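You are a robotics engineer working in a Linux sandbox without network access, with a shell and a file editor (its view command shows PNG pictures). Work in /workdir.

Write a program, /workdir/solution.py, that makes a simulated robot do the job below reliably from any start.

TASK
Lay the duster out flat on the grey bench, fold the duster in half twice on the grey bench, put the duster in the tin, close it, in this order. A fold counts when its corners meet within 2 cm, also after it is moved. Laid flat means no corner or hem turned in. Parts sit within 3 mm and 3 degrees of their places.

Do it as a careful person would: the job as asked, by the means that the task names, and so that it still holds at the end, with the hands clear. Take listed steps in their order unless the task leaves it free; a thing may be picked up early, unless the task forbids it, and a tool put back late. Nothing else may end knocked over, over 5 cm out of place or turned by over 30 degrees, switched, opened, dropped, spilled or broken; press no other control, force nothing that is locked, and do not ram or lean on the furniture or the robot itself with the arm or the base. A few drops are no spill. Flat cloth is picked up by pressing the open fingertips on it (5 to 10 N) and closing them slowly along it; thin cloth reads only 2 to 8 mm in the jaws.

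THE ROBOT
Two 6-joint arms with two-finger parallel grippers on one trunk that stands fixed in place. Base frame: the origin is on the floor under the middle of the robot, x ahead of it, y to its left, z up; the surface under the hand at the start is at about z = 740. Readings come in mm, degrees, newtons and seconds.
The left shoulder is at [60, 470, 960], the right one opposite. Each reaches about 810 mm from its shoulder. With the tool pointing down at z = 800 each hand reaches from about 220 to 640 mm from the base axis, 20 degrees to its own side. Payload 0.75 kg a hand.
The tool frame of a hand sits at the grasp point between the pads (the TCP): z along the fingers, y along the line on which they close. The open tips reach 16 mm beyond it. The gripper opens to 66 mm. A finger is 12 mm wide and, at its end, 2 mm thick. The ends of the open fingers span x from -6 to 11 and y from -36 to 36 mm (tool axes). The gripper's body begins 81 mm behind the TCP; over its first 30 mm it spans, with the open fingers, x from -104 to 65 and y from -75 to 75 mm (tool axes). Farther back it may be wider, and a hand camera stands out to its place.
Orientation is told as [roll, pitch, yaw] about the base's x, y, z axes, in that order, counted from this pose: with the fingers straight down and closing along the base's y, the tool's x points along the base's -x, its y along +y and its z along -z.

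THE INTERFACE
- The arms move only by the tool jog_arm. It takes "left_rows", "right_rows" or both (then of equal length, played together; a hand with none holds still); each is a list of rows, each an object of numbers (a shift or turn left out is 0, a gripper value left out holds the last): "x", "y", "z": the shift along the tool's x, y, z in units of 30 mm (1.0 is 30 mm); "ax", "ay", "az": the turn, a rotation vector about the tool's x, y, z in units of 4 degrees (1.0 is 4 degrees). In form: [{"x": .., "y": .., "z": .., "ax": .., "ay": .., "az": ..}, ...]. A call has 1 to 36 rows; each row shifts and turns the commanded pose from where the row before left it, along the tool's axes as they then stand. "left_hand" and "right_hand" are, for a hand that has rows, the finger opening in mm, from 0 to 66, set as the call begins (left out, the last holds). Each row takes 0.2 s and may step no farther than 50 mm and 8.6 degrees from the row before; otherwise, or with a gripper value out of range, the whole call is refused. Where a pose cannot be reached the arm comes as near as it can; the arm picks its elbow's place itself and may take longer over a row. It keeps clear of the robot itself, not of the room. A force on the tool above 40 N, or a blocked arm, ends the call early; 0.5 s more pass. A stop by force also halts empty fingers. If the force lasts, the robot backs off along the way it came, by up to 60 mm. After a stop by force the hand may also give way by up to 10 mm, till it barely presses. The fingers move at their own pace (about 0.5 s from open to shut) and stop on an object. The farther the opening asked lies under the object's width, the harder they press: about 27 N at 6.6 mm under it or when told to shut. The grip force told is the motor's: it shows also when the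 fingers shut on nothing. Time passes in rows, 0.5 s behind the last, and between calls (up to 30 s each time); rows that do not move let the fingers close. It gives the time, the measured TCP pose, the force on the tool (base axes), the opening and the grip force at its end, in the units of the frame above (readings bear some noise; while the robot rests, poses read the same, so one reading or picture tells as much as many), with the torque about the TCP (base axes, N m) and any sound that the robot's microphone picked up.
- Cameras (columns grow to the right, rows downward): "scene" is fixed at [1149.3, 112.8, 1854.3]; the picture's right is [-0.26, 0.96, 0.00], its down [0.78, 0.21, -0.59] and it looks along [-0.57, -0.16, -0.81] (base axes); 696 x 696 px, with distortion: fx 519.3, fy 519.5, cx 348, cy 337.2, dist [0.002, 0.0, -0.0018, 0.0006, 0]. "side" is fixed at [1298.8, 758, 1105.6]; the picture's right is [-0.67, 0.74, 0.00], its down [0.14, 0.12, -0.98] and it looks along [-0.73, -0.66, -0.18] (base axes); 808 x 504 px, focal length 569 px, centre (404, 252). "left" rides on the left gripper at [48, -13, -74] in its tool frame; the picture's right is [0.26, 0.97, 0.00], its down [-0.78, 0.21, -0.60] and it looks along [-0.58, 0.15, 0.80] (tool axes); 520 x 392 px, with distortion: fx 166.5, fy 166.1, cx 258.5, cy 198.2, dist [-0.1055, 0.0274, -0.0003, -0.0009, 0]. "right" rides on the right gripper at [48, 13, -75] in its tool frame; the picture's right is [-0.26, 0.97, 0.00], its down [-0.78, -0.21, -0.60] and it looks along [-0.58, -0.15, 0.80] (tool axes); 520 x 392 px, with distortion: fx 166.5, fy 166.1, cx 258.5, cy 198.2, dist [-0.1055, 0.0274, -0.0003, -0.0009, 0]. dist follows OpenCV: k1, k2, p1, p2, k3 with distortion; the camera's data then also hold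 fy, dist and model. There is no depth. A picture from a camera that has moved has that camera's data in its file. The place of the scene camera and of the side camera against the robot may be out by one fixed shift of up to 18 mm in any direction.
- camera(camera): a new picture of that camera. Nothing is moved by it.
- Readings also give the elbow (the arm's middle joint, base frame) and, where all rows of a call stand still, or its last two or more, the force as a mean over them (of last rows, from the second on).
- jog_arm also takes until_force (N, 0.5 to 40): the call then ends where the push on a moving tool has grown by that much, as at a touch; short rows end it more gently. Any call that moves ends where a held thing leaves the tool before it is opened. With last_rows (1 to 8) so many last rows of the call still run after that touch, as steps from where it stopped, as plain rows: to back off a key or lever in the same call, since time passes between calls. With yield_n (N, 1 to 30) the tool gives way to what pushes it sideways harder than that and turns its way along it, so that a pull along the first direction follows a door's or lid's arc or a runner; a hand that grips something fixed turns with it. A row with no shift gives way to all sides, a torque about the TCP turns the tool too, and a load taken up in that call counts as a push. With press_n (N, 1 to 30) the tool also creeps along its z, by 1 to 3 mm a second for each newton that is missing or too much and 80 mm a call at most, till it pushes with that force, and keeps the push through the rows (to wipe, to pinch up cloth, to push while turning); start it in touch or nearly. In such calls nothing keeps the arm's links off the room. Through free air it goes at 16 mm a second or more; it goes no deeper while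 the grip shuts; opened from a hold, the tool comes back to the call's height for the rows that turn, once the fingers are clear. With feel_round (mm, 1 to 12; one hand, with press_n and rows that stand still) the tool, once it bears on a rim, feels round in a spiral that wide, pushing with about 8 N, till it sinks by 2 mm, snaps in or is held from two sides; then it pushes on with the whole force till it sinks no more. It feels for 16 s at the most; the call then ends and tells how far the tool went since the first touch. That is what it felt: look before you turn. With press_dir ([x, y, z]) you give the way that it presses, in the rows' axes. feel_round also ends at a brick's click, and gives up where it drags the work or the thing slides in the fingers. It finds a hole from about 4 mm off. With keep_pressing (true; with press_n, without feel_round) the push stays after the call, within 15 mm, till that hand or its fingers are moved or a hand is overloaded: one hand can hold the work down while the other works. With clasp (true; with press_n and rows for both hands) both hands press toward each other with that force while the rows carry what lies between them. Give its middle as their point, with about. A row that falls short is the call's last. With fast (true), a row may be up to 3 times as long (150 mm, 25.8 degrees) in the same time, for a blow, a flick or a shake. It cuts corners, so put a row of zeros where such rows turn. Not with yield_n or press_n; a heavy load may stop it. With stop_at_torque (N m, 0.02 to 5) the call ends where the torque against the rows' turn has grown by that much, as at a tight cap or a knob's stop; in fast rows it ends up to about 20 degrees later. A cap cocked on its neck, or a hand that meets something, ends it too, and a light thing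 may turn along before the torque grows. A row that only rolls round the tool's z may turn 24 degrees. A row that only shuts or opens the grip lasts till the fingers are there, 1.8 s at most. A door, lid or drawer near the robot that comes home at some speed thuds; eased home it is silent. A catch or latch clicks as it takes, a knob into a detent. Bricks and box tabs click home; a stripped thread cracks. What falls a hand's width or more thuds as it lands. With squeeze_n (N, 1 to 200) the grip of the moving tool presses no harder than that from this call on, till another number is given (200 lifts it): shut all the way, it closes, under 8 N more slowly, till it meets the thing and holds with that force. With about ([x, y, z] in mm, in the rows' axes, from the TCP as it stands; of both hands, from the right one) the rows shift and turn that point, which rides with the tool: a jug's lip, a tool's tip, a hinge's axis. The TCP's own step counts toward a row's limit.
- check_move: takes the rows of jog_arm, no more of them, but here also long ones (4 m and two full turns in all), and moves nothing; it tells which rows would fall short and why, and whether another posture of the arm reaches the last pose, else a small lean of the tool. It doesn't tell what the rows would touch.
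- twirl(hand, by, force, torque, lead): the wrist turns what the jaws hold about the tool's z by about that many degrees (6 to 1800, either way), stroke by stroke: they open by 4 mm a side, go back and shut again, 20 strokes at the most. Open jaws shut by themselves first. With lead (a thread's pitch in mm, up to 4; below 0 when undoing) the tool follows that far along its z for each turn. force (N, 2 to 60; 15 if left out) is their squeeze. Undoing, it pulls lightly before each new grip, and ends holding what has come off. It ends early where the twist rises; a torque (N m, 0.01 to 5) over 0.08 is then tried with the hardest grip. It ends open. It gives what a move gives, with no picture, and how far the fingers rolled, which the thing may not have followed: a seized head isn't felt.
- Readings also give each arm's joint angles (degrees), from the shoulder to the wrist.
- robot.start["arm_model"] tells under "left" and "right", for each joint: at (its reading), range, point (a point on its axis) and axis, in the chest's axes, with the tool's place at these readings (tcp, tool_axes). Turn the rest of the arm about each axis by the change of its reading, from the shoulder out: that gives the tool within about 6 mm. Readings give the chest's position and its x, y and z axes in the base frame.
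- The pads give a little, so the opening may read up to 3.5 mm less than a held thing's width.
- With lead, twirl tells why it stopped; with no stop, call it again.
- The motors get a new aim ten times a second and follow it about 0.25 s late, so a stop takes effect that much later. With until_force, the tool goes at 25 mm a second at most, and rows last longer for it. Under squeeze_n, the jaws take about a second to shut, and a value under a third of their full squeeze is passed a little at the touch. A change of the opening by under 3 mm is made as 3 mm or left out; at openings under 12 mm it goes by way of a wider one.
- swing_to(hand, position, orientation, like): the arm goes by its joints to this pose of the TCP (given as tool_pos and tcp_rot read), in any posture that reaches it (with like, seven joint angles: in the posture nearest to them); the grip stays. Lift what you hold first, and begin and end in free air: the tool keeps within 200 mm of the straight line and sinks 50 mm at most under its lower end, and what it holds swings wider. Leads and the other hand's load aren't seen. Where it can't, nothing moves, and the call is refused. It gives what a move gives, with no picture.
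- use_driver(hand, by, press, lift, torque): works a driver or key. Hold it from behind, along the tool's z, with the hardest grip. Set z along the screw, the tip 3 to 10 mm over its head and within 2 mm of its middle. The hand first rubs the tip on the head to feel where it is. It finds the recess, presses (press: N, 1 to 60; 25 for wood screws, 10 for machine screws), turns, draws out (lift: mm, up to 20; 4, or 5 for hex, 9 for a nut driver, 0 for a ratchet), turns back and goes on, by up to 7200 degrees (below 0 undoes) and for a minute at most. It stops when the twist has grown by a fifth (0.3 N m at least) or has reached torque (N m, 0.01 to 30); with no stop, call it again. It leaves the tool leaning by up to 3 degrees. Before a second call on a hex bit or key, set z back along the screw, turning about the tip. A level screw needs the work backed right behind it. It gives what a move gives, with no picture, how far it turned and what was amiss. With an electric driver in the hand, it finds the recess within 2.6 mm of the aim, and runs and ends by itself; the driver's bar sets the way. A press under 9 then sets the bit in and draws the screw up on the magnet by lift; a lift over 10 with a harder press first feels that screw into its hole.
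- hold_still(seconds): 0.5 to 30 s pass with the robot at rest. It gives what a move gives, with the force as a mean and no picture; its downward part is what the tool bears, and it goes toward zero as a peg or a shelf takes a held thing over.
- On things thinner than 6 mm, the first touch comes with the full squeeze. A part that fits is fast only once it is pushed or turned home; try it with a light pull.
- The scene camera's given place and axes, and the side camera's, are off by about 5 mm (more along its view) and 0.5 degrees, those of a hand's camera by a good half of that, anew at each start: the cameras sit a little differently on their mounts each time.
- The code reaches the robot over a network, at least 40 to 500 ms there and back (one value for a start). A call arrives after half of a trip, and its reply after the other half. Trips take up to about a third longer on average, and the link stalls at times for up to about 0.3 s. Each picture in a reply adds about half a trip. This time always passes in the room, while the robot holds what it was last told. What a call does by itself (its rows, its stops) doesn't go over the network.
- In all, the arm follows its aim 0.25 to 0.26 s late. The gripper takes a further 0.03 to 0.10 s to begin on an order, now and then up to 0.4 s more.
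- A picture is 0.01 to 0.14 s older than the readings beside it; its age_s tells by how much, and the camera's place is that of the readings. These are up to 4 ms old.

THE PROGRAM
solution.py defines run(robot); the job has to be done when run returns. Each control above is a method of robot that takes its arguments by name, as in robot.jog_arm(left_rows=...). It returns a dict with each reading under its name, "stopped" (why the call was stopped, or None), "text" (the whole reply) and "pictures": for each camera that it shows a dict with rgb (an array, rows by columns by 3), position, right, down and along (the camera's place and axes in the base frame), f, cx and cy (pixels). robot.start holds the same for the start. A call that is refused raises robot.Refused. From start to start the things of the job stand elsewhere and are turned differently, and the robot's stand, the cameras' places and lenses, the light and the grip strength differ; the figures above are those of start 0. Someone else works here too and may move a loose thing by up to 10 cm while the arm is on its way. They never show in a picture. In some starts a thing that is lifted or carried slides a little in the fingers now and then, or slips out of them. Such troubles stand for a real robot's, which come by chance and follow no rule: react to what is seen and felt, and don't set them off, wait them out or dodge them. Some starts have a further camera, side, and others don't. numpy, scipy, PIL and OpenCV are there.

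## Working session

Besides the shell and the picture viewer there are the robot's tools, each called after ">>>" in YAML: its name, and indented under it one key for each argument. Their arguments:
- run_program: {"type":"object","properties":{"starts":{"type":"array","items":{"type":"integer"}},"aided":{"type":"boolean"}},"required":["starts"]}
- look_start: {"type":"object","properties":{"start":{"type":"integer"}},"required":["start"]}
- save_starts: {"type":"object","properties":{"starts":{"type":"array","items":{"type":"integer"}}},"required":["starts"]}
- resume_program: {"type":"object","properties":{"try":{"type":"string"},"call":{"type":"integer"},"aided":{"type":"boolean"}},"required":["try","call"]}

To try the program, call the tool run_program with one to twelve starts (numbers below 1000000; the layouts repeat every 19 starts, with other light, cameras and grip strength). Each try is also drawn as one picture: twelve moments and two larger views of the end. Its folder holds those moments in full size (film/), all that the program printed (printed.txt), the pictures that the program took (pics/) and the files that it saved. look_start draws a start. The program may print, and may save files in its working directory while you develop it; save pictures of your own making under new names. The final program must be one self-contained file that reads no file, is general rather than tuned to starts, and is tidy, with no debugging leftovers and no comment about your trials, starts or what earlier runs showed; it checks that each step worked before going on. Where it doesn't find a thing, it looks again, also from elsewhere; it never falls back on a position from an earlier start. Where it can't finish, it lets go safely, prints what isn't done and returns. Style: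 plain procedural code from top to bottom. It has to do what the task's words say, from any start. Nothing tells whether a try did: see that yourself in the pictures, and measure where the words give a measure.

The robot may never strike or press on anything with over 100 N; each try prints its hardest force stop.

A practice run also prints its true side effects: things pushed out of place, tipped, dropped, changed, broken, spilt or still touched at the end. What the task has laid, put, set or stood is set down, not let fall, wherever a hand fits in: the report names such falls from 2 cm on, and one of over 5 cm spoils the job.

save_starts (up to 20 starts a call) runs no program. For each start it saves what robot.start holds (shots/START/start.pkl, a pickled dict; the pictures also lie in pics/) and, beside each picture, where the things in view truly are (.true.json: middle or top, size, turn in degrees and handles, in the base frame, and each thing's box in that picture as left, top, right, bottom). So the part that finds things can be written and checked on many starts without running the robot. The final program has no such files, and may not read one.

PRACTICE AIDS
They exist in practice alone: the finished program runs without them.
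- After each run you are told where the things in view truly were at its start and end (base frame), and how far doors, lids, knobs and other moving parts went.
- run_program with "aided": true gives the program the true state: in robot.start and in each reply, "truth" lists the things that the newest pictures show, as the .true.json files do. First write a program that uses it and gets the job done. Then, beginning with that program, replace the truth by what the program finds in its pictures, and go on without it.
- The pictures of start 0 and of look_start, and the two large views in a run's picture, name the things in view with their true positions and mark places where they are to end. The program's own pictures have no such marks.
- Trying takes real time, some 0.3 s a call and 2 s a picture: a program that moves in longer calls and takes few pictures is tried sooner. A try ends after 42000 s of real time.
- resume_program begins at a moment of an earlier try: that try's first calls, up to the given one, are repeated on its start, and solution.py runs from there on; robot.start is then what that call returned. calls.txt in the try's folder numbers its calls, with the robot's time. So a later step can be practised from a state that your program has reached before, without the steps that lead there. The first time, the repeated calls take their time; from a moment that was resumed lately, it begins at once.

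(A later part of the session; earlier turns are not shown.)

```bash
cd /workdir && wc -l src/*.py dev/*.py dev/*.sh && cat src/d_cloth.py src/e_grips.py
```

```text
   263 src/a_geometry.py
   209 src/b_things.py
   188 src/c_motion.py
   138 src/d_cloth.py
   162 src/e_grips.py
   221 src/f_flatten.py
   214 src/g_fold.py
   145 src/h_lid.py
    37 src/i_main.py
    42 dev/base0.py
    27 dev/base1.py
     7 dev/blobs.py
    71 dev/cal0.py
    23 dev/cal1.py
    59 dev/cal2.py
    47 dev/e1.py
    11 dev/e10.py
    45 dev/e2.py
    44 dev/e3.py
    29 dev/e4.py
    44 dev/e5.py
    14 dev/e6.py
    14 dev/e7.py
    19 dev/e8.py
     9 dev/e9.py
     3 dev/full.py
    22 dev/geo0.py
    87 dev/hooks.py
    42 dev/lib.py
    20 dev/mont.py
    11 dev/names.py
    14 dev/resume.py
    12 dev/says.py
    14 dev/sees.py
    14 dev/strip.py
     9 dev/t1.py
    13 dev/t10.py
    16 dev/t11.py
    14 dev/t12.py
     8 dev/t13.py
    18 dev/t14.py
    20 dev/t15.py
    20 dev/t16.py
    18 dev/t17.py
    20 dev/t18.py
    24 dev/t19.py
    22 dev/t2.py
    15 dev/t20.py
    12 dev/t21.py
    18 dev/t22.py
    23 dev/t3.py
    18 dev/t4.py
    18 dev/t5.py
    27 dev/t6.py
    21 dev/t7.py
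    14 dev/t8.py
     4 dev/t9.py
     1 dev/v.py
     2 dev/brief.sh
     2 dev/build.sh
  2698 total


# ---------------------------------------------------------------- seeing the duster

def footprint(views, low, high, height=1.5):
    """The duster's outline on the bench: what some view shows as cloth and none as bare bench.
    Gives points 1 mm apart, anticlockwise, and for each whether bare bench was seen beside it."""
    cloth, bare = False, False
    for view in views:
        plan = plan_view(view, low, high, height, 1.0)
        purple = cv2.morphologyEx(is_purple(plan).astype(np.uint8), cv2.MORPH_CLOSE, np.ones((7, 7))) > 0
        robot = cv2.dilate((is_dark(plan) & ~purple).astype(np.uint8), np.ones((5, 5))) > 0
        cloth, bare = cloth | purple, bare | ~(purple | robot) & (plan.min(-1) > 0.3)
    mask = cv2.morphologyEx((cloth & ~bare).astype(np.uint8), cv2.MORPH_OPEN, np.ones((2, 2)))
    contours = cv2.findContours(mask, cv2.RETR_EXTERNAL, cv2.CHAIN_APPROX_NONE)[0]
    if not contours or max(map(cv2.contourArea, contours)) < 400:
        return None, None
    pixels = max(contours, key=cv2.contourArea)[:, 0, ::-1]
    seen = cv2.dilate(bare.astype(np.uint8), np.ones((5, 5)))[pixels[:, 0], pixels[:, 1]]
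    points = gaussian_filter1d(low + pixels - 0.5, 1.0, axis=0, mode="wrap")
    run = np.r_[0, np.cumsum(np.linalg.norm(np.diff(points, axis=0), axis=1))]
    even = np.arange(0, run[-1], 1.0)
    return np.c_[np.interp(even, run, points[:, 0]), np.interp(even, run, points[:, 1])], np.interp(even, run, seen) > 0.5


def line_through(points):
    """Middle, direction (first to last) and scatter of a row of points."""
    middle = points.mean(0)
    direction = np.linalg.svd(points - middle, full_matrices=False)[2][0]
    direction = direction * np.sign(direction @ (points[-1] - points[0]))
    return middle, direction, float(np.std((points - middle) @ across(direction)))


def find_corners(outline, seen):
    """The outline's pointed places, each with its two hems and how much it looks like a corner lying flat."""
    count, corners = len(outline), []
    back, ahead = unit(np.roll(outline, 14, 0) - outline), unit(np.roll(outline, -14, 0) - outline)
    bend = wrap(np.degrees(np.arctan2(ahead[:, 1], ahead[:, 0]) - np.arctan2(-back[:, 1], -back[:, 0])))
    for i in np.flatnonzero(bend > 35):
        if bend[i] < bend[np.arange(i - 12, i + 13) % count].max() or not seen[np.arange(i - 12, i + 13) % count].all():
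            continue
        lines, runs = [], []
        for way in (1, -1):
            points = outline[(i + way * np.arange(5, 200)) % count]
            run = 14
            while run < 190 and line_through(points[:run + 6])[2] < 0.45 + 0.004 * run:
                run += 6
            lines.append(line_through(points[:min(run, 50)]))
            runs.append(run + 5)
        (p, u, _), (q, v, _) = lines
        angle = wrap(heading(v) - heading(u))
        if not 30 < angle < 140:
            continue
        place = p + u * ((q - p) @ across(v)) / (u @ across(v))
        blunt = float(np.linalg.norm(outline - place, axis=1).min())
        merit = -abs(angle - 90) / 10 - max(0.0, blunt - 2.5) / 2 + min(min(runs), 60) / 30 + min(max(runs), 120) / 120
        corners.append(SimpleNamespace(place=place if blunt < 5 else outline[i], inward=unit(u + v), angle=angle,
                                       runs=runs, index=i, merit=merit))
    return sorted(corners, key=lambda corner: -corner.merit)


def tips_of(outline):
    """The four points of the outline that span the largest quadrilateral, anticlockwise."""
    hull = cv2.convexHull(outline.astype(np.float32))[:, 0].astype(float)
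    hull = hull[np.argsort([heading(point - hull.mean(0)) for point in hull])]
    best = 0.0, None
    for i, first in enumerate(hull):
        for j in range(i + 2, len(hull)):
            sides = (hull - first) @ across(hull[j] - first)
            if np.ptp(sides) > best[0]:
                best = np.ptp(sides), [i, sides.argmin(), j, sides.argmax()]
    return hull[best[1]]


def square_through(tips):
    """(x, y, yaw) of the square that fits four points best; its corners are in the points' order."""
    middle = tips.mean(0)
    spokes = sum(complex(*(tip - middle)) * (-1j) ** k for k, tip in enumerate(tips))
    return np.r_[middle, math.degrees(np.angle(spokes)) - 45.0]


def fit_box(points, box):
    """Fits a rectangle (x, y, yaw, length along yaw, width) to outline points."""
    first, box = np.array(box, float), np.array(box, float)
    for reach in (30.0, 20.0, 12.0, 8.0, 5.0):
        normal, pull = 0.01 * np.eye(5), 0.01 * (first - box)
        for k in range(4):
            out = toward(box[2] + 90 * k)
            depth, along = (points - box[:2]) @ out - box[3 + k % 2] / 2, (points - box[:2]) @ across(out)
            near = (abs(depth) < reach) & (abs(along) < box[4 - k % 2] / 2 - 8)
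            rows = np.tile(np.r_[out, 0.0, 0.5 * (k % 2 == 0), 0.5 * (k % 2)], (near.sum(), 1))
            rows[:, 2] = -np.radians(along[near])
            weights = 1 / (1 + (3 * depth[near] / reach) ** 2)
            normal += rows.T @ (rows * weights[:, None])
            pull += rows.T @ (weights * depth[near])
        box += np.linalg.solve(normal, pull)
    return box


def box_round(outline, yaw=0.0):
    """The rectangle that fits the outline, counted from the side nearest to yaw, and how far the two stray apart."""
    middle, size, angle = cv2.minAreaRect(outline.astype(np.float32))
    quarters = round((yaw - angle) / 90)
    box = fit_box(outline, np.r_[middle, angle + 90 * quarters, size[::-1] if quarters % 2 else size])
    axes = np.array([toward(box[2]), toward(box[2] + 90)])
    local = (outline - box[:2]) @ axes.T
    corners = box[3:] / 2 * np.array([(1, 1), (1, -1), (-1, 1), (-1, -1)])
    blunt = np.linalg.norm(local[:, None] - corners, axis=2).min(0)
    return box, float(max(blunt.max(), abs((abs(local) - box[3:] / 2).max(1)).max()))


def is_sized(box, length, width, within):
    return abs(box[3] - length) < within and abs(box[4] - width) < within


def see_box(hand, box):
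    """The duster's rectangle as the hand's own camera shows it, or None where it is no longer there."""
    reach = max(box[3:]) * 0.75 + 110
    outline, seen = footprint([look(hand)], box[:2] - reach, box[:2] + reach)
    if outline is None or seen.sum() < 100:
        return None
    found = fit_box(outline[seen], box)
    local = (outline[seen] - found[:2]) @ np.array([toward(found[2]), toward(found[2] + 90)]).T
    on_rim = np.mean(abs((abs(local) - found[3:] / 2).max(1)) < 8)
    note("box", hand, found, found[:2] - box[:2], f"{on_rim:.2f}", quiet=True)
    return found if on_rim > 0.6 and norm(found[:2] - box[:2]) < 30 else None


def see_duster():
    """Parks the hands and gives the duster's outline and where bare bench shows beside it."""
    park()
    for view in survey():
        outline, seen = footprint([view], *bench_limits(-30.0))
        if outline is not None:
            park()
            witness(outline)
            return outline, seen
    raise Trouble("the duster is not to be seen")


# ---------------------------------------------------------------- room for the hands, and pinching cloth

HAND_BALLS = np.array([(0, 0, -50, 36), (0, 45, -112, 36), (0, -45, -112, 36), (-76, 0, -125, 36), (-36, 0, -115, 32),
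                       (40, 0, -95, 26), (0, 0, -165, 45), (0, 0, -215, 45)], float)   # tool axes from the tips, radius
DECK_X, DECK_Z = 186.0, 836.0           # the front and the top of the robot's own deck
SPAN = 56.0                             # the opening at which cloth is pinched
HOLDS = 1.2                             # the least opening that tells of cloth in the jaws


def balls(pose):
    return pose[0] + HAND_BALLS[:, :3] @ pose[1].T


def hand_gap(a, b):
    """The room between two hands at these poses."""
    radii = HAND_BALLS[:, 3]
    return float((np.linalg.norm(balls(a)[:, None] - balls(b)[None], axis=2) - radii[:, None] - radii[None]).min())


def outside_square(thing, half, points):
    """How far points lie outside a square, seen from above."""
    offsets = np.asarray(points, float)[..., :2] - thing[:2]
    over = np.abs(np.stack([offsets @ toward(thing[2]), offsets @ toward(thing[2] + 90)], -1)) - half
    return np.linalg.norm(np.maximum(over, 0), axis=-1)


def has_room(hand, pose, things=("lid", "tin")):
    """Whether the arm reaches the pose with the hand clear of the deck, the bench and the things."""
    centres, radii = balls(pose), HAND_BALLS[:, 3]
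    room = [np.hypot(np.maximum(centres[:, 0] - DECK_X, 0), np.maximum(centres[:, 2] - DECK_Z, 0)) - radii,
            (centres[:, 2] - BENCH_Z - 10 - radii)[1:]]
    tips = pose[0] + np.outer([-33.0, 0.0, 33.0], pose[1][:, 1])
    centres, radii = np.vstack([centres, tips]), np.r_[radii, 6.0, 6.0, 6.0]
    for name, half, top in (("tin", TIN_HALF, TIN_HEIGHT), ("lid", LID_HALF, LID_TOP), ("lid", 15.0, 35.0)):
        if name in things:
            over = np.maximum(centres[:, 2] - BENCH_Z - top, 0)
            room.append(np.hypot(outside_square(S.things[name], half, centres), over) - radii - 6)
    return min(map(min, room)) > 0 and joints_for(hand, pose, 6.0) is not None


def yaw_for(hand, yaw):
    """The same yaw, counted so that the wrist can turn between any two of them."""
    return wrap(yaw + 45 * SIDE[hand]) - 45 * SIDE[hand]


def pinch_choices(hand, xy, closing):
    """The ways in which a hand can pinch at xy, its fingers closing along that heading: (cost, yaw, lean)."""
    choices = []
    for yaw in (yaw_for(hand, closing + 90), yaw_for(hand, closing - 90)):
        for lean in (0.0, 12.0, -12.0, 24.0, -24.0, 34.0):
            pose = above(xy, 0.0), grip_axes(yaw, lean)
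            if has_room(hand, pose) and has_room(hand, shifted(pose, 110 * UP)):
                choices.append((abs(lean) / 40 + abs(yaw + 45 * SIDE[hand]) / 200, yaw, lean))
    return choices


def pressing(hands, force):
    """The options that make hands press straight down."""
    way = unit(np.mean([aim_of(hand)[1].T @ -UP for hand in hands], 0))
    return dict(press_n=force, press_dir=[float(v) for v in way])


def touch_down(poses, force, grips=None, within=8.0):
    """Sets the fingertips down at these poses and presses; once more where the soft joints let them land beside."""
    aims = dict(poses)
    for _ in range(3):
        low = {hand: shifted(aim, 9 * UP) for hand, aim in aims.items()}
        move({hand: [shifted(aim, 35 * UP), low[hand]] for hand, aim in aims.items()}, 20.0, grips)
        settle(low, 2.0, 2)
        move({hand: shifted(aim, 2 * UP) for hand, aim in aims.items()}, 3.0, touching=True)
        still(aims, 6, **pressing(aims, force))
        misses = {hand: (pose_of(hand)[0] - poses[hand][0]) * [1, 1, 0] for hand in aims}
        note("landed", *misses.values(), quiet=True)
        aims = {hand: shifted(aims[hand], -0.8 * miss) for hand, miss in misses.items() if norm(miss) > within}
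        if not aims or any(joints_for(hand, aim, 0.5) is None for hand, aim in aims.items()):
            break


def level(hands, force):
    """Rolls the pressing hands till both fingertips bear alike, as the torque tells."""
    for _ in range(4):
        axes = {hand: unit(np.cross(aim_of(hand)[1][:, 1], UP)) for hand in hands}
        uneven = {hand: S.arm[hand].moment @ axes[hand] for hand in hands}
        note("level", *[f"{m:.2f}" for m in uneven.values()], quiet=True)
        goals = {hand: [turned(aim_of(hand), axes[hand] * np.clip(2.4 * moment, -0.9, 0.9))] * 2
                 for hand, moment in uneven.items() if abs(moment) > 0.13}
        if not goals:
            break
        move(goals, touching=True, **pressing(goals, force))


def holds(hand):
    return HOLDS < S.arm[hand].gap < 15


def pinch(poses, force=8.0, tries=2, within=8.0):
    """Presses the open fingertips on the cloth and closes them along it. Tells whether all hands hold some."""
    empty = dict(poses)
    for _ in range(tries):
        touch_down(empty, force, {hand: SPAN for hand in empty}, within)
        level(empty, force)
        still(empty, 2, {hand: 7.0 for hand in empty}, **pressing(empty, force))
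        move({hand: [shifted(aim_of(hand), 0.3 * UP), shifted(aim_of(hand), 0.6 * UP), shifted(pose, 16 * UP)]
              for hand, pose in empty.items()}, 6.0, {hand: 0.0 for hand in empty})
        note("pinch", [S.arm[hand].gap for hand in empty], quiet=all(map(holds, empty)))
        empty = {hand: pose for hand, pose in poses.items() if not holds(hand)}
        if not empty:
            return True
    return False


def let_go(hands):
    """Opens the fingers and draws them up off the cloth."""
    still(hands, 2, {hand: OPEN for hand in hands})
    move({hand: [raised(hand, 45.0), raised(hand, 100.0)] for hand in hands}, 20.0)


def see_corner(view, corner):
    """The corner as a hand's own camera shows it, or None where it is not there."""
    outline, seen = footprint([view], corner.place - 130, corner.place + 130)
    if outline is None:
        return None
    near = [other for other in find_corners(outline, seen) if norm(other.place - corner.place) < 25]
    if near:
        return min(near, key=lambda other: norm(other.place - corner.place) - 3 * other.merit).place
    nearest = outline[np.linalg.norm(outline - corner.place, axis=1).argmin()]
    return nearest if norm(nearest - corner.place) < 35 else None


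def hanging_pose(hand, place, yaw, middle):
    """A pose near that yaw for holding cloth at the place, with all of the hand on its own side of y = middle."""
    inward = math.copysign(1.0, -SIDE[hand] * toward(yaw)[1])
    ways = [(lean + abs(swing) + 1.5 * abs(roll), swing, lean, roll)
            for lean in (10.0, 20.0, 30.0, 40.0) for swing in (0.0, 18.0, -18.0, 36.0, -36.0) for roll in (0.0, 15.0)]
    for _, swing, lean, roll in sorted(ways):
        pose = place, turn([0, -roll, 0]) @ grip_axes(yaw + swing, inward * lean)
        if (SIDE[hand] * (balls(pose)[:, 1] - middle) - HAND_BALLS[:, 3]).min() > 3 and has_room(hand, pose, ()):
            return pose
    return None


def hanging_poses(x, y, apart, height, yaws):
    """Poses for both hands, so far apart along y, or None."""
    poses = {hand: hanging_pose(hand, above((x, y + SIDE[hand] * apart / 2), height), yaws[hand], y) for hand in HANDS}
    return None if any(pose is None for pose in poses.values()) else poses


def stretch(most):
    """Draws the hands apart till the cloth between them is just taut. Gives how far apart they are."""
    pulls = []
    while all(map(holds, HANDS)) and aim_of("left")[0][1] - aim_of("right")[0][1] < most:
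        goals = {hand: shifted(aim_of(hand), [0.0, SIDE[hand] * 4.0, 0.0]) for hand in HANDS}
        if move(goals, 2.0, touching=True):
            break
        pulls.append((S.arm["right"].force[1] - S.arm["left"].force[1]) / 2)
        if pulls[-1] > (min(pulls[:-1]) + 2.5 if pulls[:-1] else 8.5):
            break
    apart = pose_of("left")[0][1] - pose_of("right")[0][1] - 6.0
    note("taut", apart)
    return apart
```

```bash
cd /workdir && cat src/f_flatten.py src/i_main.py
```

```text
# ---------------------------------------------------------------- laying the duster flat

INSET = 18.0                            # how far from a hem's end its corner is pinched


def free_middle(y):
    """The y nearest to this one at which the open duster has room between the tin and the lid."""
    right = square_corners(S.things["tin"], TIN_HALF)[:, 1].max()
    left = square_corners(S.things["lid"], LID_HALF)[:, 1].min()
    spare = max(0.0, (left - right - DUSTER) / 2 - 50)
    return float(np.clip(y, (left + right) / 2 - spare, (left + right) / 2 + spare))


def hold_choices(hand, corner, way, body):
    """Ways to pinch a corner whose hem runs to the other hand (way 1: anticlockwise), such that the hand
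    can then turn the cloth's body toward the heading body."""
    side_hem, choices = heading(corner.inward) + way * min(corner.angle, 100.0) / 2, []
    swing = wrap(body - side_hem)
    for skew in (0.0, 22.0, 45.0):
        closing = side_hem - way * skew
        reach = toward(side_hem) * INSET + toward(side_hem - 90 * way) * (13.0 + skew / 7) + toward(closing) * SPAN / 2
        for cost, yaw, lean in pinch_choices(hand, corner.place + reach, closing):
            if -165 < SIDE[hand] * (yaw + swing) < 100:
                axes = grip_axes(yaw, lean)
                choices.append(SimpleNamespace(cost=cost + skew / 50 + abs(swing) / 150, corner=corner,
                                               yaw=yaw + swing, pose=(above(corner.place + reach, 0.0), axes)))
    return sorted(choices, key=lambda choice: choice.cost)


def choose_pair(outline, corners):
    """The two corners most likely to share a hem that both hands can pinch: (body's heading, a hold for each hand)."""
    pairs, known = [], {}
    for first in corners:
        for second in corners:
            apart, hem = norm(second.place - first.place), (second.index - first.index) % len(outline)
            if 90 < apart < DUSTER + 14 and hem < len(outline) / 2:
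                cost = max(0.0, hem - DUSTER - 25) / 50 - first.merit - second.merit - apart / hem * apart / DUSTER
                for hands, body in ((HANDS, 0.0), (HANDS[::-1], 180.0)):
                    slant = abs(wrap(heading(across(second.place - first.place)) - body))
                    pairs += [(cost + slant / 90, body, hands, (first, second))] * (slant < 115)
    best = np.inf, None
    for cost, body, hands, ends in sorted(pairs, key=lambda pair: pair[0]):
        if cost + 0.5 > best[0]:
            break
        keys = [(hand, corner.index, body) for hand, corner in zip(hands, ends)]
        for key, corner, way in zip(keys, ends, (1, -1)):
            if key not in known:
                known[key] = hold_choices(key[0], corner, way, body)
        for a in known[keys[0]]:
            for b in known[keys[1]]:
                if cost + a.cost + b.cost < best[0] and min(
                        hand_gap(shifted(a.pose, rise * UP), b.pose) for rise in (-25, 0, 25)) > 16:
                    best = cost + a.cost + b.cost, (body, dict(zip(hands, (a, b))))
    return best[1]


def pinch_corners(grips):
    """Looks at the corners from just above and pinches them."""
    move({hand: shifted(grip.pose, 110 * UP) for hand, grip in grips.items()}, 40.0, {hand: OPEN for hand in grips})
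    poses = {}
    for hand, grip in grips.items():
        place = see_corner(look(hand), grip.corner)
        if place is None:
            return False
        poses[hand] = shifted(grip.pose, np.r_[place - grip.corner.place, 0.0])
        if joints_for(hand, poses[hand], 1.0) is None:
            return False
    return pinch(poses)


def lay_path(start, way, y, apart, yaws, points):
    """For each hand the poses at the points (advance along x, height), or None."""
    path = [hanging_poses(start + way * advance, y, apart, height, yaws) for advance, height in points]
    return None if None in path else {hand: [poses[hand] for poses in path] for hand in HANDS}


def spread(body, grips):
    """With a corner in each hand: lifts the duster, draws its hem taut and lays it down, trailing behind the hands."""
    way, y, yaws = -toward(body)[0], free_middle(0.0), {hand: grips[hand].yaw for hand in HANDS}
    apart = norm((pose_of("left")[0] - pose_of("right")[0])[:2])
    near = max(bench_limits()[0][0] + 15, 235.0)
    start = near + (0.0 if way > 0 else 335.0)
    hang = hanging_poses(np.clip(start, 300.0, 440.0), y, apart, 250.0, yaws)
    if hang is None:
        note("no hang", yaws, apart)
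        return False
    move({hand: [raised(hand, 90.0), hang[hand]] for hand in HANDS}, 24.0)
    apart = stretch(300.0)
    for short in (0.0, 20.0, 40.0, 60.0, 80.0):
        first = short if way < 0 else 0.0
        last = 235.0 - (short if way > 0 else 0.0)
        path = lay_path(start, way, y, apart, yaws, ((first, 250.0), (first + 10, 200.0), (last - 30, 50.0), (last, 30.0), (last - 18, 4.0)))
        if path is not None:
            break
    if path is None or not all(map(holds, HANDS)):
        note("no path", yaws, apart)
        return False
    move({hand: path[hand][:-1] for hand in HANDS}, 16.0)
    move({hand: path[hand][-1] for hand in HANDS}, 8.0, touching=True)
    move({hand: [turned(aim_of(hand), [0.0, way * 7.0, 0.0])] * 4 for hand in HANDS}, touching=True, **pressing(HANDS, 5.0))
    still(HANDS, 3, {hand: SPAN for hand in HANDS}, **pressing(HANDS, 5.0))
    move({hand: within_reach(hand, shifted(aim_of(hand), [way * 75.0, SIDE[hand] * 8.0, 0.0])) for hand in HANDS}, 10.0,
         touching=True, **pressing(HANDS, 5.0))
    move({hand: raised(hand, 60.0) for hand in HANDS}, 15.0)
    return True


def touch_pose(hand, places):
    """Tool axes with which the shut fingertips reach all these places on the bench."""
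    out = heading(np.mean(places, 0) - S.arm[hand].points[1][:2])
    for lean in (0.0, 12.0, -12.0, 24.0, -24.0, 34.0):
        for yaw in (out, out + 40 * SIDE[hand], out - 40 * SIDE[hand]):
            axes = grip_axes(yaw, lean)
            if all(has_room(hand, (above(place, rise), axes)) for place in places for rise in (0.0, 60.0)):
                return axes
    return None


def pull_apart(tips, goals):
    """Presses a fingertip inside each of two opposite corners and slides the corners to their goals."""
    order = np.argsort(-tips[:, 1])
    poses, shifts = {}, {}
    for hand, i in zip(HANDS, order):
        place, shifts[hand] = tips[i] + 20.0 * unit(tips[1 - i] - tips[i]), np.r_[goals[i] - tips[i], 0.0]
        axes = touch_pose(hand, [place, place + shifts[hand][:2]])
        if axes is None:
            return False
        poses[hand] = above(place, 0.0), axes
    move({hand: shifted(pose, 60 * UP) for hand, pose in poses.items()}, 40.0, {hand: 0.0 for hand in HANDS})
    touch_down(poses, 4.0)
    move({hand: shifted(aim_of(hand), shifts[hand]) for hand in HANDS}, 6.0, touching=True, **pressing(HANDS, 4.0))
    move({hand: raised(hand, 60.0) for hand in HANDS}, 15.0)
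    return True


def smooth(outline):
    """Draws the duster's corners out to those of a square, one diagonal after the other."""
    tips = tips_of(outline)
    square = square_through(tips)
    square[0] = max(square[0], 365.0)
    goals = square_corners(square, DUSTER / 2)
    first = int(norm(tips[1] - tips[3]) < norm(tips[0] - tips[2]))
    note("smooth", norm(tips[0] - tips[2]), norm(tips[1] - tips[3]))
    return pull_apart(tips[first::2], goals[first::2])


def lies_open(outline, corners):
    """Whether all four corners show, so that what is left are rucks that can be drawn out."""
    tips = tips_of(outline)
    sharp = [corner.place for corner in corners if 62 < corner.angle < 115]
    return (cv2.contourArea(outline.astype(np.float32)) > 0.68 * DUSTER**2
            and all(any(norm(tip - place) < 8 for place in sharp) for tip in tips))


def inner_places(outline):
    """Points well inside the outline, those farthest from its edge first."""
    points = outline[::12]
    points = np.vstack([points + share * (outline.mean(0) - points) for share in (0.3, 0.6, 1.0)])
    depths = np.array([cv2.pointPolygonTest(outline.astype(np.float32), tuple(map(float, p)), True) for p in points])
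    return points[np.argsort(-depths)[:max(1, (depths > 15).sum())]]


def single_hold(outline, corners):
    """A hand and its pose for pinching the duster: at a corner if it can be, else anywhere, also in the tin."""
    spots = [(corner.place + 40 * corner.inward, [heading(corner.inward) + skew for skew in (0, 30, -30)]) for corner in corners]
    spots += [(place, [0.0, 90.0, 45.0, 135.0]) for place in inner_places(outline)]
    for place, closings in spots:
        hands = HANDS if place[1] > 0 else HANDS[::-1]
        if outside_square(S.things["tin"], TIN_INSIDE - 48, place) == 0:
            for yaw in S.things["tin"][2] + 90.0 * np.arange(4):
                pose = above(place, TIN_FLOOR), grip_axes(yaw)
                if has_room("right", pose, ()) and has_room("right", shifted(pose, 110 * UP), ()):
                    return "right", pose
        for hand in hands:
            choices = [choice for closing in closings for choice in pinch_choices(hand, place, closing)]
            if choices:
                return hand, (above(place, 0.0), grip_axes(*min(choices)[1:]))
    raise Trouble("the duster lies out of reach")


def drag_out(outline, corners):
    """Lifts the duster with one hand till it hangs and trails it down across the middle of the bench."""
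    hand, pose = single_hold(outline, corners)
    note("drag", hand, pose[0])
    move({hand: shifted(pose, 100 * UP)}, 40.0, {hand: OPEN})
    if pinch({hand: pose}):
        y, axes = free_middle(0.0), grip_axes(0.0)
        path = [(above((365.0, y + SIDE[hand] * side), height), axes) for side, height in ((-20, 300), (0, 240), (90, 50), (120, 14))]
        move({hand: [raised(hand, 130.0), raised(hand, 280.0)] + [within_reach(hand, pose) for pose in path]}, 22.0)
    let_go([hand])


def lay_flat():
    """Works on the duster till it lies as a full square. Gives its rectangle."""
    smoothed, laid, doubtful = 0, 0, []
    for _ in range(24):
        outline, seen = see_duster()
        box, stray = box_round(outline)
        if is_sized(box, DUSTER, DUSTER, 11.0) and stray < 8.0:
            return box
        corners = find_corners(outline, seen)
        if smoothed < 4 and lies_open(outline, corners) and smooth(outline):
            smoothed += 1
            continue
        for corner in corners:
            corner.merit -= 2.0 * any(norm(corner.place - place) < 45 for place in doubtful)
        corners = sorted(corners, key=lambda corner: -corner.merit)[:6]
        pair = choose_pair(outline, corners) if laid < 4 else None
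        smoothed, laid, doubtful = 0, laid + 1 if pair else 0, []
        if pair is None:
            drag_out(outline, corners)
            continue
        confess(pair)
        if pinch_corners(pair[1]) and spread(*pair):
            doubtful = [aim_of(hand)[0][:2] + 65 * toward(pair[0]) for hand in HANDS]
        else:
            doubtful = [hold.corner.place for hold in pair[1].values()]
            let_go(HANDS)
    raise Trouble("the duster will not lie flat")


# ---------------------------------------------------------------- the job

def pack_duster():
    """Lays the duster flat, folds it twice and puts it in the tin; begins again where a step has gone wrong."""
    for _ in range(7):
        park()
        locate("tin")
        locate("lid")
        clear_lid()
        square = lay_flat()
        mark("flat")
        strip = fold_once(square)
        mark("strip")
        packet = None if strip is None else fold_again(strip)
        mark("packet")
        if packet is not None and put_in_tin(packet):
            return
    raise Trouble("the duster is not folded and in the tin")


def run(robot):
    begin(robot)
    left_to_do = "lay the duster flat, fold it twice, put it in the tin, close the tin"
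    try:
        if not calibrate():
            park()
            calibrate()
        mark("cal")
        pack_duster()
        left_to_do = "close the tin"
        close_tin()
        park()
    except (Trouble, robot.Refused) as reason:
        print(f"Stopped: {reason}. Not done: {left_to_do}.")
        let_go(HANDS)
```

```bash
cd /workdir && cat src/a_geometry.py src/c_motion.py
```

```text
"""Lays the duster flat, folds it twice, puts it in the tin and closes the tin.

Lengths are in mm and angles in degrees, in the robot's base frame. A pose is a pair
(place of the fingertips' middle, tool axes as columns).
"""
import itertools
import math
from types import SimpleNamespace

import cv2
import numpy as np
from scipy.ndimage import gaussian_filter1d
from scipy.spatial.transform import Rotation

HANDS = ("left", "right")
SIDE = {"left": 1.0, "right": -1.0}
JOINTS = [0, 1, 3, 4, 5, 6]
UP = np.array([0.0, 0.0, 1.0])
DOWN_POSE = np.diag([-1.0, 1.0, -1.0])
TIP = np.array([3.0, 0.0, 16.0])            # the middle between the fingertips, in tool axes
OPEN = 66.0

BENCH_Z = 740.0
BENCH_HALF = (342.0, 592.0)
LID_HALF, LID_TOP, LID_PLATE = 87.0, 9.0, 4.0
TIN_HALF, TIN_INSIDE, TIN_HEIGHT, TIN_FLOOR = 85.0, 82.0, 43.5, 4.0
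DUSTER = 245.0

FINGER_EDGES = (((6.5, 33.0, 16.0), (0.5, 33.0, 16.0), (0, -1, 0)),        # tool axes: from, to, outward
                ((-1.7, 33.0, 13.0), (-5.9, 33.0, -9.0), (-1, -0.5, 0)),
                ((8.9, 37.0, 13.0), (13.1, 44.0, -6.0), (1, 0, 0.3)))

S = SimpleNamespace()           # all that the program knows about the robot and the room


class Trouble(Exception):
    """The job cannot be carried on."""


# ---------------------------------------------------------------- geometry

def unit(v):
    v = np.asarray(v, float)
    return v / (np.linalg.norm(v, axis=-1, keepdims=True) + 1e-12)


def norm(v):
    return float(np.linalg.norm(v))


def wrap(angle, period=360.0):
    return (angle + period / 2) % period - period / 2


def heading(v):
    return math.degrees(math.atan2(v[1], v[0]))


def toward(angle):
    return np.array([math.cos(math.radians(angle)), math.sin(math.radians(angle))])


def across(v):
    """The vector turned a quarter turn to the left, seen from above."""
    return np.array([-v[1], v[0]])


def above(xy, height):
    return np.array([xy[0], xy[1], BENCH_Z + height])


def turn(vector):
    return cv2.Rodrigues(np.radians(np.asarray(vector, float)))[0]


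def turn_between(a, b):
    """The rotation vector that takes axes a to axes b."""
    return Rotation.from_matrix(b @ a.T).as_rotvec(degrees=True)


def grip_axes(yaw, lean=0.0, roll=0.0):
    """Tool axes with the camera looking toward yaw and the tips leaning that way by lean."""
    return turn([0, 0, yaw]) @ turn([0, -lean, 0]) @ turn([roll, 0, 0]) @ DOWN_POSE


def shifted(pose, by):
    return pose[0] + np.asarray(by, float), pose[1]


def turned(pose, by):
    return pose[0], turn(by) @ pose[1]


def tilted(pose, way, angle):
    """The pose with the hand's body swung about the fingertips toward the heading way."""
    return turned(pose, np.r_[across(toward(way)), 0.0] * angle)


def between(a, b, share):
    return a[0] + share * (b[0] - a[0]), turn(share * turn_between(a[1], b[1])) @ a[1]


def carried(pose, start, end):
    """The hand's pose when the thing that it holds has gone from one (x, y, yaw) to another."""
    spin = turn([0.0, 0.0, end[2] - start[2]])
    return spin @ (pose[0] - np.r_[start[:2], 0.0]) + np.r_[end[:2], 0.0], spin @ pose[1]


# ---------------------------------------------------------------- the arms' kinematics

def load_arm(hand, start):
    model, chest = start["arm_model"][hand], np.array(start["chest position"], float)
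    u, _, vt = np.linalg.svd(np.array(model["tool_axes"], float).T)
    arm = SimpleNamespace(
        at=np.array(model["at"], float)[JOINTS], limits=np.array(model["range"], float)[JOINTS],
        points=np.array(model["point"], float)[JOINTS] + chest,
        axes=unit(np.array(model["axis"], float)[JOINTS]),
        tcp=np.array(model["tcp"], float) + chest, tool=u @ vt,
        offset=np.zeros(6), mount_error=np.zeros(6))
    picture = start["pictures"][hand]
    arm.mount = (arm.tool.T @ (picture["position"] - arm.tcp), arm.tool.T @ camera_axes(picture).T)
    return arm


def forward(arm, q):
    """TCP, tool axes and their change with each joint (mm and degrees a degree)."""
    rot, shift, axes, points = np.eye(3), np.zeros(3), [], []
    for axis, point, angle in zip(arm.axes, arm.points, q - arm.at):
        axes.append(rot @ axis)
        points.append(rot @ point + shift)
        step = turn(axis * angle)
        shift, rot = shift + rot @ (point - step @ point), rot @ step
    tcp = rot @ arm.tcp + shift
    rates = np.vstack([np.radians(np.cross(axes, tcp - np.array(points))).T, np.array(axes).T])
    return tcp, rot @ arm.tool, rates


def inverse(arm, tcp, axes):
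    """Joint angles, elbow up, for a TCP pose; None where the arm does not reach it."""
    shoulder, elbow, wrist = arm.points[1], arm.points[2], arm.points[4]
    upper, fore = norm(elbow - shoulder), norm(wrist - elbow)

    def outline(reach):
        span = norm(reach)
        rise = math.asin(reach[2] / span) + math.acos((upper**2 + span**2 - fore**2) / (2 * upper * span))
        bend = math.acos((upper**2 + fore**2 - span**2) / (2 * upper * fore))
        return np.array([heading(reach) * arm.axes[0][2], -math.degrees(rise), -math.degrees(bend)])

    reach = tcp - axes @ arm.tool.T @ (arm.tcp - wrist) - shoulder
    if not 100 < norm(reach) < upper + fore - 1:
        return None
    q = arm.at.copy()
    q[:3] += outline(reach) - outline(wrist - shoulder)
    q[3:] = 0.0, 90.0, 0.0
    _, now, rates = forward(arm, q)
    along, sideways, pointing = rates[3:, 3], rates[3:, 4], axes[:, 2]
    q[4] = math.degrees(math.acos(np.clip(pointing @ along * np.sign(along @ reach), -1, 1)))
    flat = unit(pointing - along * (pointing @ along))
    q[3] = math.degrees(math.atan2(np.cross(now[:, 2], flat) @ along, now[:, 2] @ flat))
    _, now, rates = forward(arm, q)
    q[5] = turn_between(now, axes) @ rates[3:, 5]
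    for _ in range(2):
        place, now, rates = forward(arm, q)
        q += np.linalg.lstsq(rates, np.r_[tcp - place, turn_between(now, axes)], rcond=1e-4)[0]
    return q


def joints_for(hand, pose, margin=3.0):
    """The joint readings at which the fingertips truly are at the pose, or None."""
    arm = S.arm[hand]
    q = inverse(arm, pose[0] - pose[1] @ TIP, pose[1])
    if q is None:
        return None
    q = q - arm.offset
    inside = (q > arm.limits[:, 0] + margin) & (q < arm.limits[:, 1] - margin)
    return q if inside.all() and q[4] > 12 and abs(q[3]) < 125 else None


def pose_at(hand, q):
    """Where the fingertips truly are at these joint readings."""
    tcp, axes, _ = forward(S.arm[hand], q + S.arm[hand].offset)
    return tcp + axes @ TIP, axes


# ---------------------------------------------------------------- cameras

def camera_axes(picture):
    u, _, vt = np.linalg.svd(np.array([picture["right"], picture["down"], picture["along"]], float))
    return u @ vt


def make_view(name, picture):
    """A picture with its colours scaled so that the bench is white, and its camera."""
    rgb = picture["rgb"].astype(np.float32)
    soft = cv2.GaussianBlur(rgb, (0, 0), 2).reshape(-1, 3)[::5]
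    low, high = soft.min(1), soft.max(1)
    grey = (low > 80) & (high < 1.35 * low) & (soft[:, 1] > 0.94 * soft[:, 0])
    white = np.median(soft[grey], 0) if grey.sum() > 200 else np.full(3, 180.0)
    view = SimpleNamespace(
        name=name, image=rgb / white.astype(np.float32), q=None,
        told=(np.array(picture["position"], float), camera_axes(picture).T),
        focal=np.array([picture["f"], picture.get("fy", picture["f"])], float),
        middle=np.array([picture["cx"], picture["cy"]], float),
        dist=np.array(picture.get("dist", np.zeros(5)), float))
    if name in HANDS:
        place, axes = S.arm[name].mount
        tool = view.told[1] @ axes.T
        view.q = inverse(S.arm[name], view.told[0] - tool @ place, tool)
    place_camera(view)
    return view


def place_camera(view, play=0.0):
    """Sets the view's true place and axes from the calibration."""
    if view.name in HANDS:
        arm = S.arm[view.name]
        tcp, tool, rates = forward(arm, view.q + arm.offset + play)
        view.place = tcp + tool @ (arm.mount[0] + arm.mount_error[:3])
        view.axes = tool @ turn(arm.mount_error[3:]) @ arm.mount[1]
        view.tcp, view.tool = tcp, tool
        view.rates = np.vstack([rates[:3] + np.radians(np.cross(rates[3:].T, view.place - tcp)).T, rates[3:]])
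    else:
        view.place = view.told[0] + S.scene_error[:3]
        view.axes = turn(S.scene_error[3:]) @ view.told[1]


def project(view, points):
    local = (np.asarray(points, float) - view.place) @ view.axes
    depth = np.maximum(local[..., 2], 1e-3)
    x, y = np.clip(local[..., 0] / depth, -4, 4), np.clip(local[..., 1] / depth, -4, 4)
    k1, k2, p1, p2, k3 = view.dist
    r2 = x * x + y * y
    gain = 1 + r2 * (k1 + r2 * (k2 + r2 * k3))
    bent = [x * gain + 2 * p1 * x * y + p2 * (r2 + 2 * x * x), y * gain + 2 * p2 * x * y + p1 * (r2 + 2 * y * y)]
    return np.stack(bent, -1) * view.focal + view.middle


def sample(image, pixels):
    pixels = pixels.astype(np.float32)
    return cv2.remap(image, pixels[..., 0], pixels[..., 1], cv2.INTER_LINEAR)


def plan_view(view, low, high, height, step):
    """The picture as seen from above on a level plane: rows run along x, columns along y."""
    x, y = np.meshgrid(np.arange(low[0], high[0], step), np.arange(low[1], high[1], step), indexing="ij")
    return sample(view.image, project(view, np.stack([x, y, np.full(x.shape, BENCH_Z + height)], -1)))


def is_grey(c, least=0.55):
    return (c.min(-1) > least) & (c.max(-1) < 1.25 * c.min(-1))


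def is_blue(c):
    return (c[..., 2] > 1.5 * c[..., 0]) & (c[..., 1] > 1.12 * c[..., 0]) & (c[..., 2] > 0.3)


def is_dark(c):
    return c.max(-1) < 0.36


def is_purple(c):
    return (c[..., 0] > 1.08 * c[..., 1] + 0.01) & (c[..., 2] > 1.3 * c[..., 1] + 0.03)



# ---------------------------------------------------------------- moving the arms

SAG = np.array([0.0, 0.27, 0.2, 0.6, 0.0, -0.35])       # a joint's reading less its command, without friction
STICK = np.array([0.25, 0.5, 0.42, 0.17, 0.17, 0.25])   # how far a joint trails its command


def take(reply):
    """Stores the readings of a reply."""
    S.reply = reply
    for hand in HANDS:
        arm = S.arm[hand]
        axes = Rotation.from_euler("xyz", reply[hand + "_tcp_rot"], degrees=True).as_matrix() @ DOWN_POSE
        q = inverse(arm, np.array(reply[hand + "_tool_pos"], float), axes)
        arm.q = np.array(reply[hand + "_joint angles"], float)[JOINTS] if q is None else q
        arm.gap = reply[hand + "_finger_gap"]
        arm.force = np.array(reply.get(hand + "_mean force") or reply[hand + "_wrist_force"], float)
        arm.moment = np.array(reply[hand + "_moment"], float)
    return reply


def pose_of(hand):
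    return pose_at(hand, S.arm[hand].q)


def rows_between(a, b, step, spin):
    return max(1, math.ceil(norm(b[0] - a[0]) / step), math.ceil(norm(turn_between(a[1], b[1])) / spin))


def row_from(a, b):
    shift, spin = a[1].T @ (b[0] - a[0]) / 30, a[1].T @ turn_between(a[1], b[1]) / 4
    return dict(zip(("x", "y", "z", "ax", "ay", "az"), map(float, np.r_[shift, spin])))


def joint_leg(hand, q, goal, count):
    """Joint readings along the straight line to a pose or, where that leaves the reach, by the joints."""
    end, start = joints_for(hand, goal, 0.0), pose_at(hand, q)
    if end is None:
        raise Trouble(f"the {hand} hand cannot reach {np.round(goal[0])}")
    leg = [joints_for(hand, between(start, goal, i / count), 0.0) for i in range(1, count)] + [end]
    if any(point is None for point in leg):
        return [q + (end - q) * (i + 1) / count for i in range(count)]
    return leg


def plan_rows(tracks):
    """Rows that take the arms along their joint readings, each joint led by as much as it trails."""
    rows = {hand: [] for hand in tracks}
    for points in zip(*tracks.values()):
        steps = {}
        for hand, q in zip(tracks, points):
            arm = S.arm[hand]
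            last = forward(arm, arm.planned - SAG + STICK * arm.lead)
            arm.planned, arm.lead = q, np.clip(arm.lead + (q - arm.planned) / 0.08, -1, 1)
            steps[hand] = last, forward(arm, q - SAG + STICK * arm.lead)
        count = max(rows_between(*step, 48.0, 8.3) for step in steps.values())
        for hand, step in steps.items():
            rows[hand] += [row_from(between(*step, i / count), between(*step, (i + 1) / count)) for i in range(count)]
    return rows


def aim_of(hand):
    return pose_at(hand, S.arm[hand].planned)


def move(paths, step=30.0, grips=None, touching=False, **options):
    """Moves hands together through their lists of poses, step mm to a row. Gives why it was stopped, or None.
    Unless a hand is touching something, its next move starts from where it has got to."""
    paths = {hand: [aim_of(hand)] + (path if isinstance(path, list) else [path]) for hand, path in paths.items()}
    tracks = {hand: [S.arm[hand].planned] for hand in paths}
    for k in range(1, max(map(len, paths.values()))):
        legs = {hand: (path[min(k, len(path)) - 1], path[min(k, len(path) - 1)]) for hand, path in paths.items()}
        count = max(rows_between(*leg, step, 6.5) for leg in legs.values())
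        for hand, leg in legs.items():
            tracks[hand] += joint_leg(hand, tracks[hand][-1], leg[1], count)
    rows = plan_rows({hand: track[1:] for hand, track in tracks.items()})
    options.update({hand + "_hand": float(gap) for hand, gap in (grips or {}).items()})
    stopped = None
    for first in range(0, max(map(len, rows.values())), 36):
        if not stopped:
            part = {hand + "_rows": rows[hand][first:first + 36] for hand in rows}
            stopped = take(S.robot.jog_arm(**part, **options))["stopped"]
    for hand in paths:
        if stopped or not touching:
            S.arm[hand].planned = S.arm[hand].q
    return stopped


def still(hands, count=1, grips=None, **options):
    """Rows that do not move: for the fingers, for pressing and for a steady force reading."""
    options.update({hand + "_hand": float(gap) for hand, gap in (grips or {}).items()})
    return take(S.robot.jog_arm(**{hand + "_rows": [{}] * count for hand in hands}, **options))


def settle(goals, within=1.5, tries=3):
    """Corrects what the soft joints leave over."""
    for _ in range(tries):
        off = {hand: goal for hand, goal in goals.items() if norm(pose_of(hand)[0] - goal[0]) > within}
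        if not off:
            break
        move(off)


def look(camera):
    return make_view(camera, S.robot.camera(camera=camera)["pictures"][camera])


def within_reach(hand, pose):
    """The pose or, if the arm does not reach it, the nearest one on the way to the parking place."""
    for share in np.arange(0.0, 1.0, 0.04):
        if joints_for(hand, between(pose, parked(hand), share), 2.0) is not None:
            return between(pose, parked(hand), share)
    return parked(hand)


def raised(hand, by):
    return within_reach(hand, shifted(aim_of(hand), by * UP))


def begin(robot):
    S.robot, S.scene_error = robot, np.zeros(6)
    S.arm = {hand: load_arm(hand, robot.start) for hand in HANDS}
    take(robot.start)
    for arm in S.arm.values():
        arm.planned, arm.lead = arm.q, np.zeros(6)


def parked(hand):
    return above((300.0, 330.0 * SIDE[hand]), 260.0), grip_axes(-30.0 * SIDE[hand])


def park(hands=HANDS):
    """Takes the hands up and out of the scene camera's view of the work."""
    away = [hand for hand in hands if norm(aim_of(hand)[0] - parked(hand)[0]) > 25]
    if away:
        move({hand: [raised(hand, max(0.0, BENCH_Z + 100 - aim_of(hand)[0][2])), parked(hand)] for hand in away}, 40.0)


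def survey():
    """Pictures in which to seek a thing: from the scene camera, then with the hands parked, then from the hands."""
    yield look("scene")
    park()
    yield look("scene")
    for y, yaw in ((330.0, 0.0), (170.0, 0.0), (400.0, 60.0)):
        move({hand: (above((350.0, SIDE[hand] * y), 260.0), grip_axes(SIDE[hand] * yaw)) for hand in HANDS}, 40.0)
        yield from map(look, HANDS)
    park()


def locate(name, lift=0.0):
    """Finds the lid or the tin anew."""
    for view in survey():
        found = find_lid(view, LID_TOP + lift) if name == "lid" else find_tin(view)
        if found is not None:
            S.things[name] = fit_thing(name, found, view, lift)[0]
            return
    raise Trouble(f"the {name} is not to be seen")


def see_closely(camera, name, lift=0.0):
    """Refines the thing's place with a new picture. Tells whether it is where it was thought to be."""
    thing, agree, _ = fit_thing(name, S.things[name], look(camera), lift)
    note("closely", camera, name, thing - S.things[name], agree, quiet=agree >= 16)
    if agree >= 16 and norm((thing - S.things[name])[:2]) < 18:
        S.things[name] = thing
        return True
    return False


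def calibrate():
    """Looks at the lid, the tin and the bench from several postures and fits the arms and cameras to them.
    Tells whether the pictures agree with the result."""
    views = [look("scene")] + [make_view(hand, S.robot.start["pictures"][hand]) for hand in HANDS]
    S.things = {"bench": find_bench(views[0])}
    locate("lid")
    locate("tin")
    for dx, dy, height, yaw, lean in ((0, 0, 195, 0, 0), (0, -60, 145, 85, 0), (20, -40, 145, 0, 25), (0, 40, 125, -90, 0),
                                      (-20, 60, 145, -130, 0), (-60, -120, 145, -30, 10)):
        goals = {}
        for hand, name in zip(HANDS, ("lid", "tin")):
            x, y = np.clip(S.things[name][0], 280.0, 470.0) + dx, max(SIDE[hand] * S.things[name][1], 260.0) + dy
            goals[hand] = within_reach(hand, (above((x, SIDE[hand] * y), height), grip_axes(SIDE[hand] * yaw, lean)))
        move({hand: [goal, goal] for hand, goal in goals.items()}, 38.0, {hand: OPEN for hand in HANDS})
        views += [look(hand) for hand in HANDS]
    agree = adjust(views)
    note("calibrated", *[f"{share:.2f}/{count}" for share, count in agree.values()])
    return all(share > 0.6 for share, _ in agree.values())
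```

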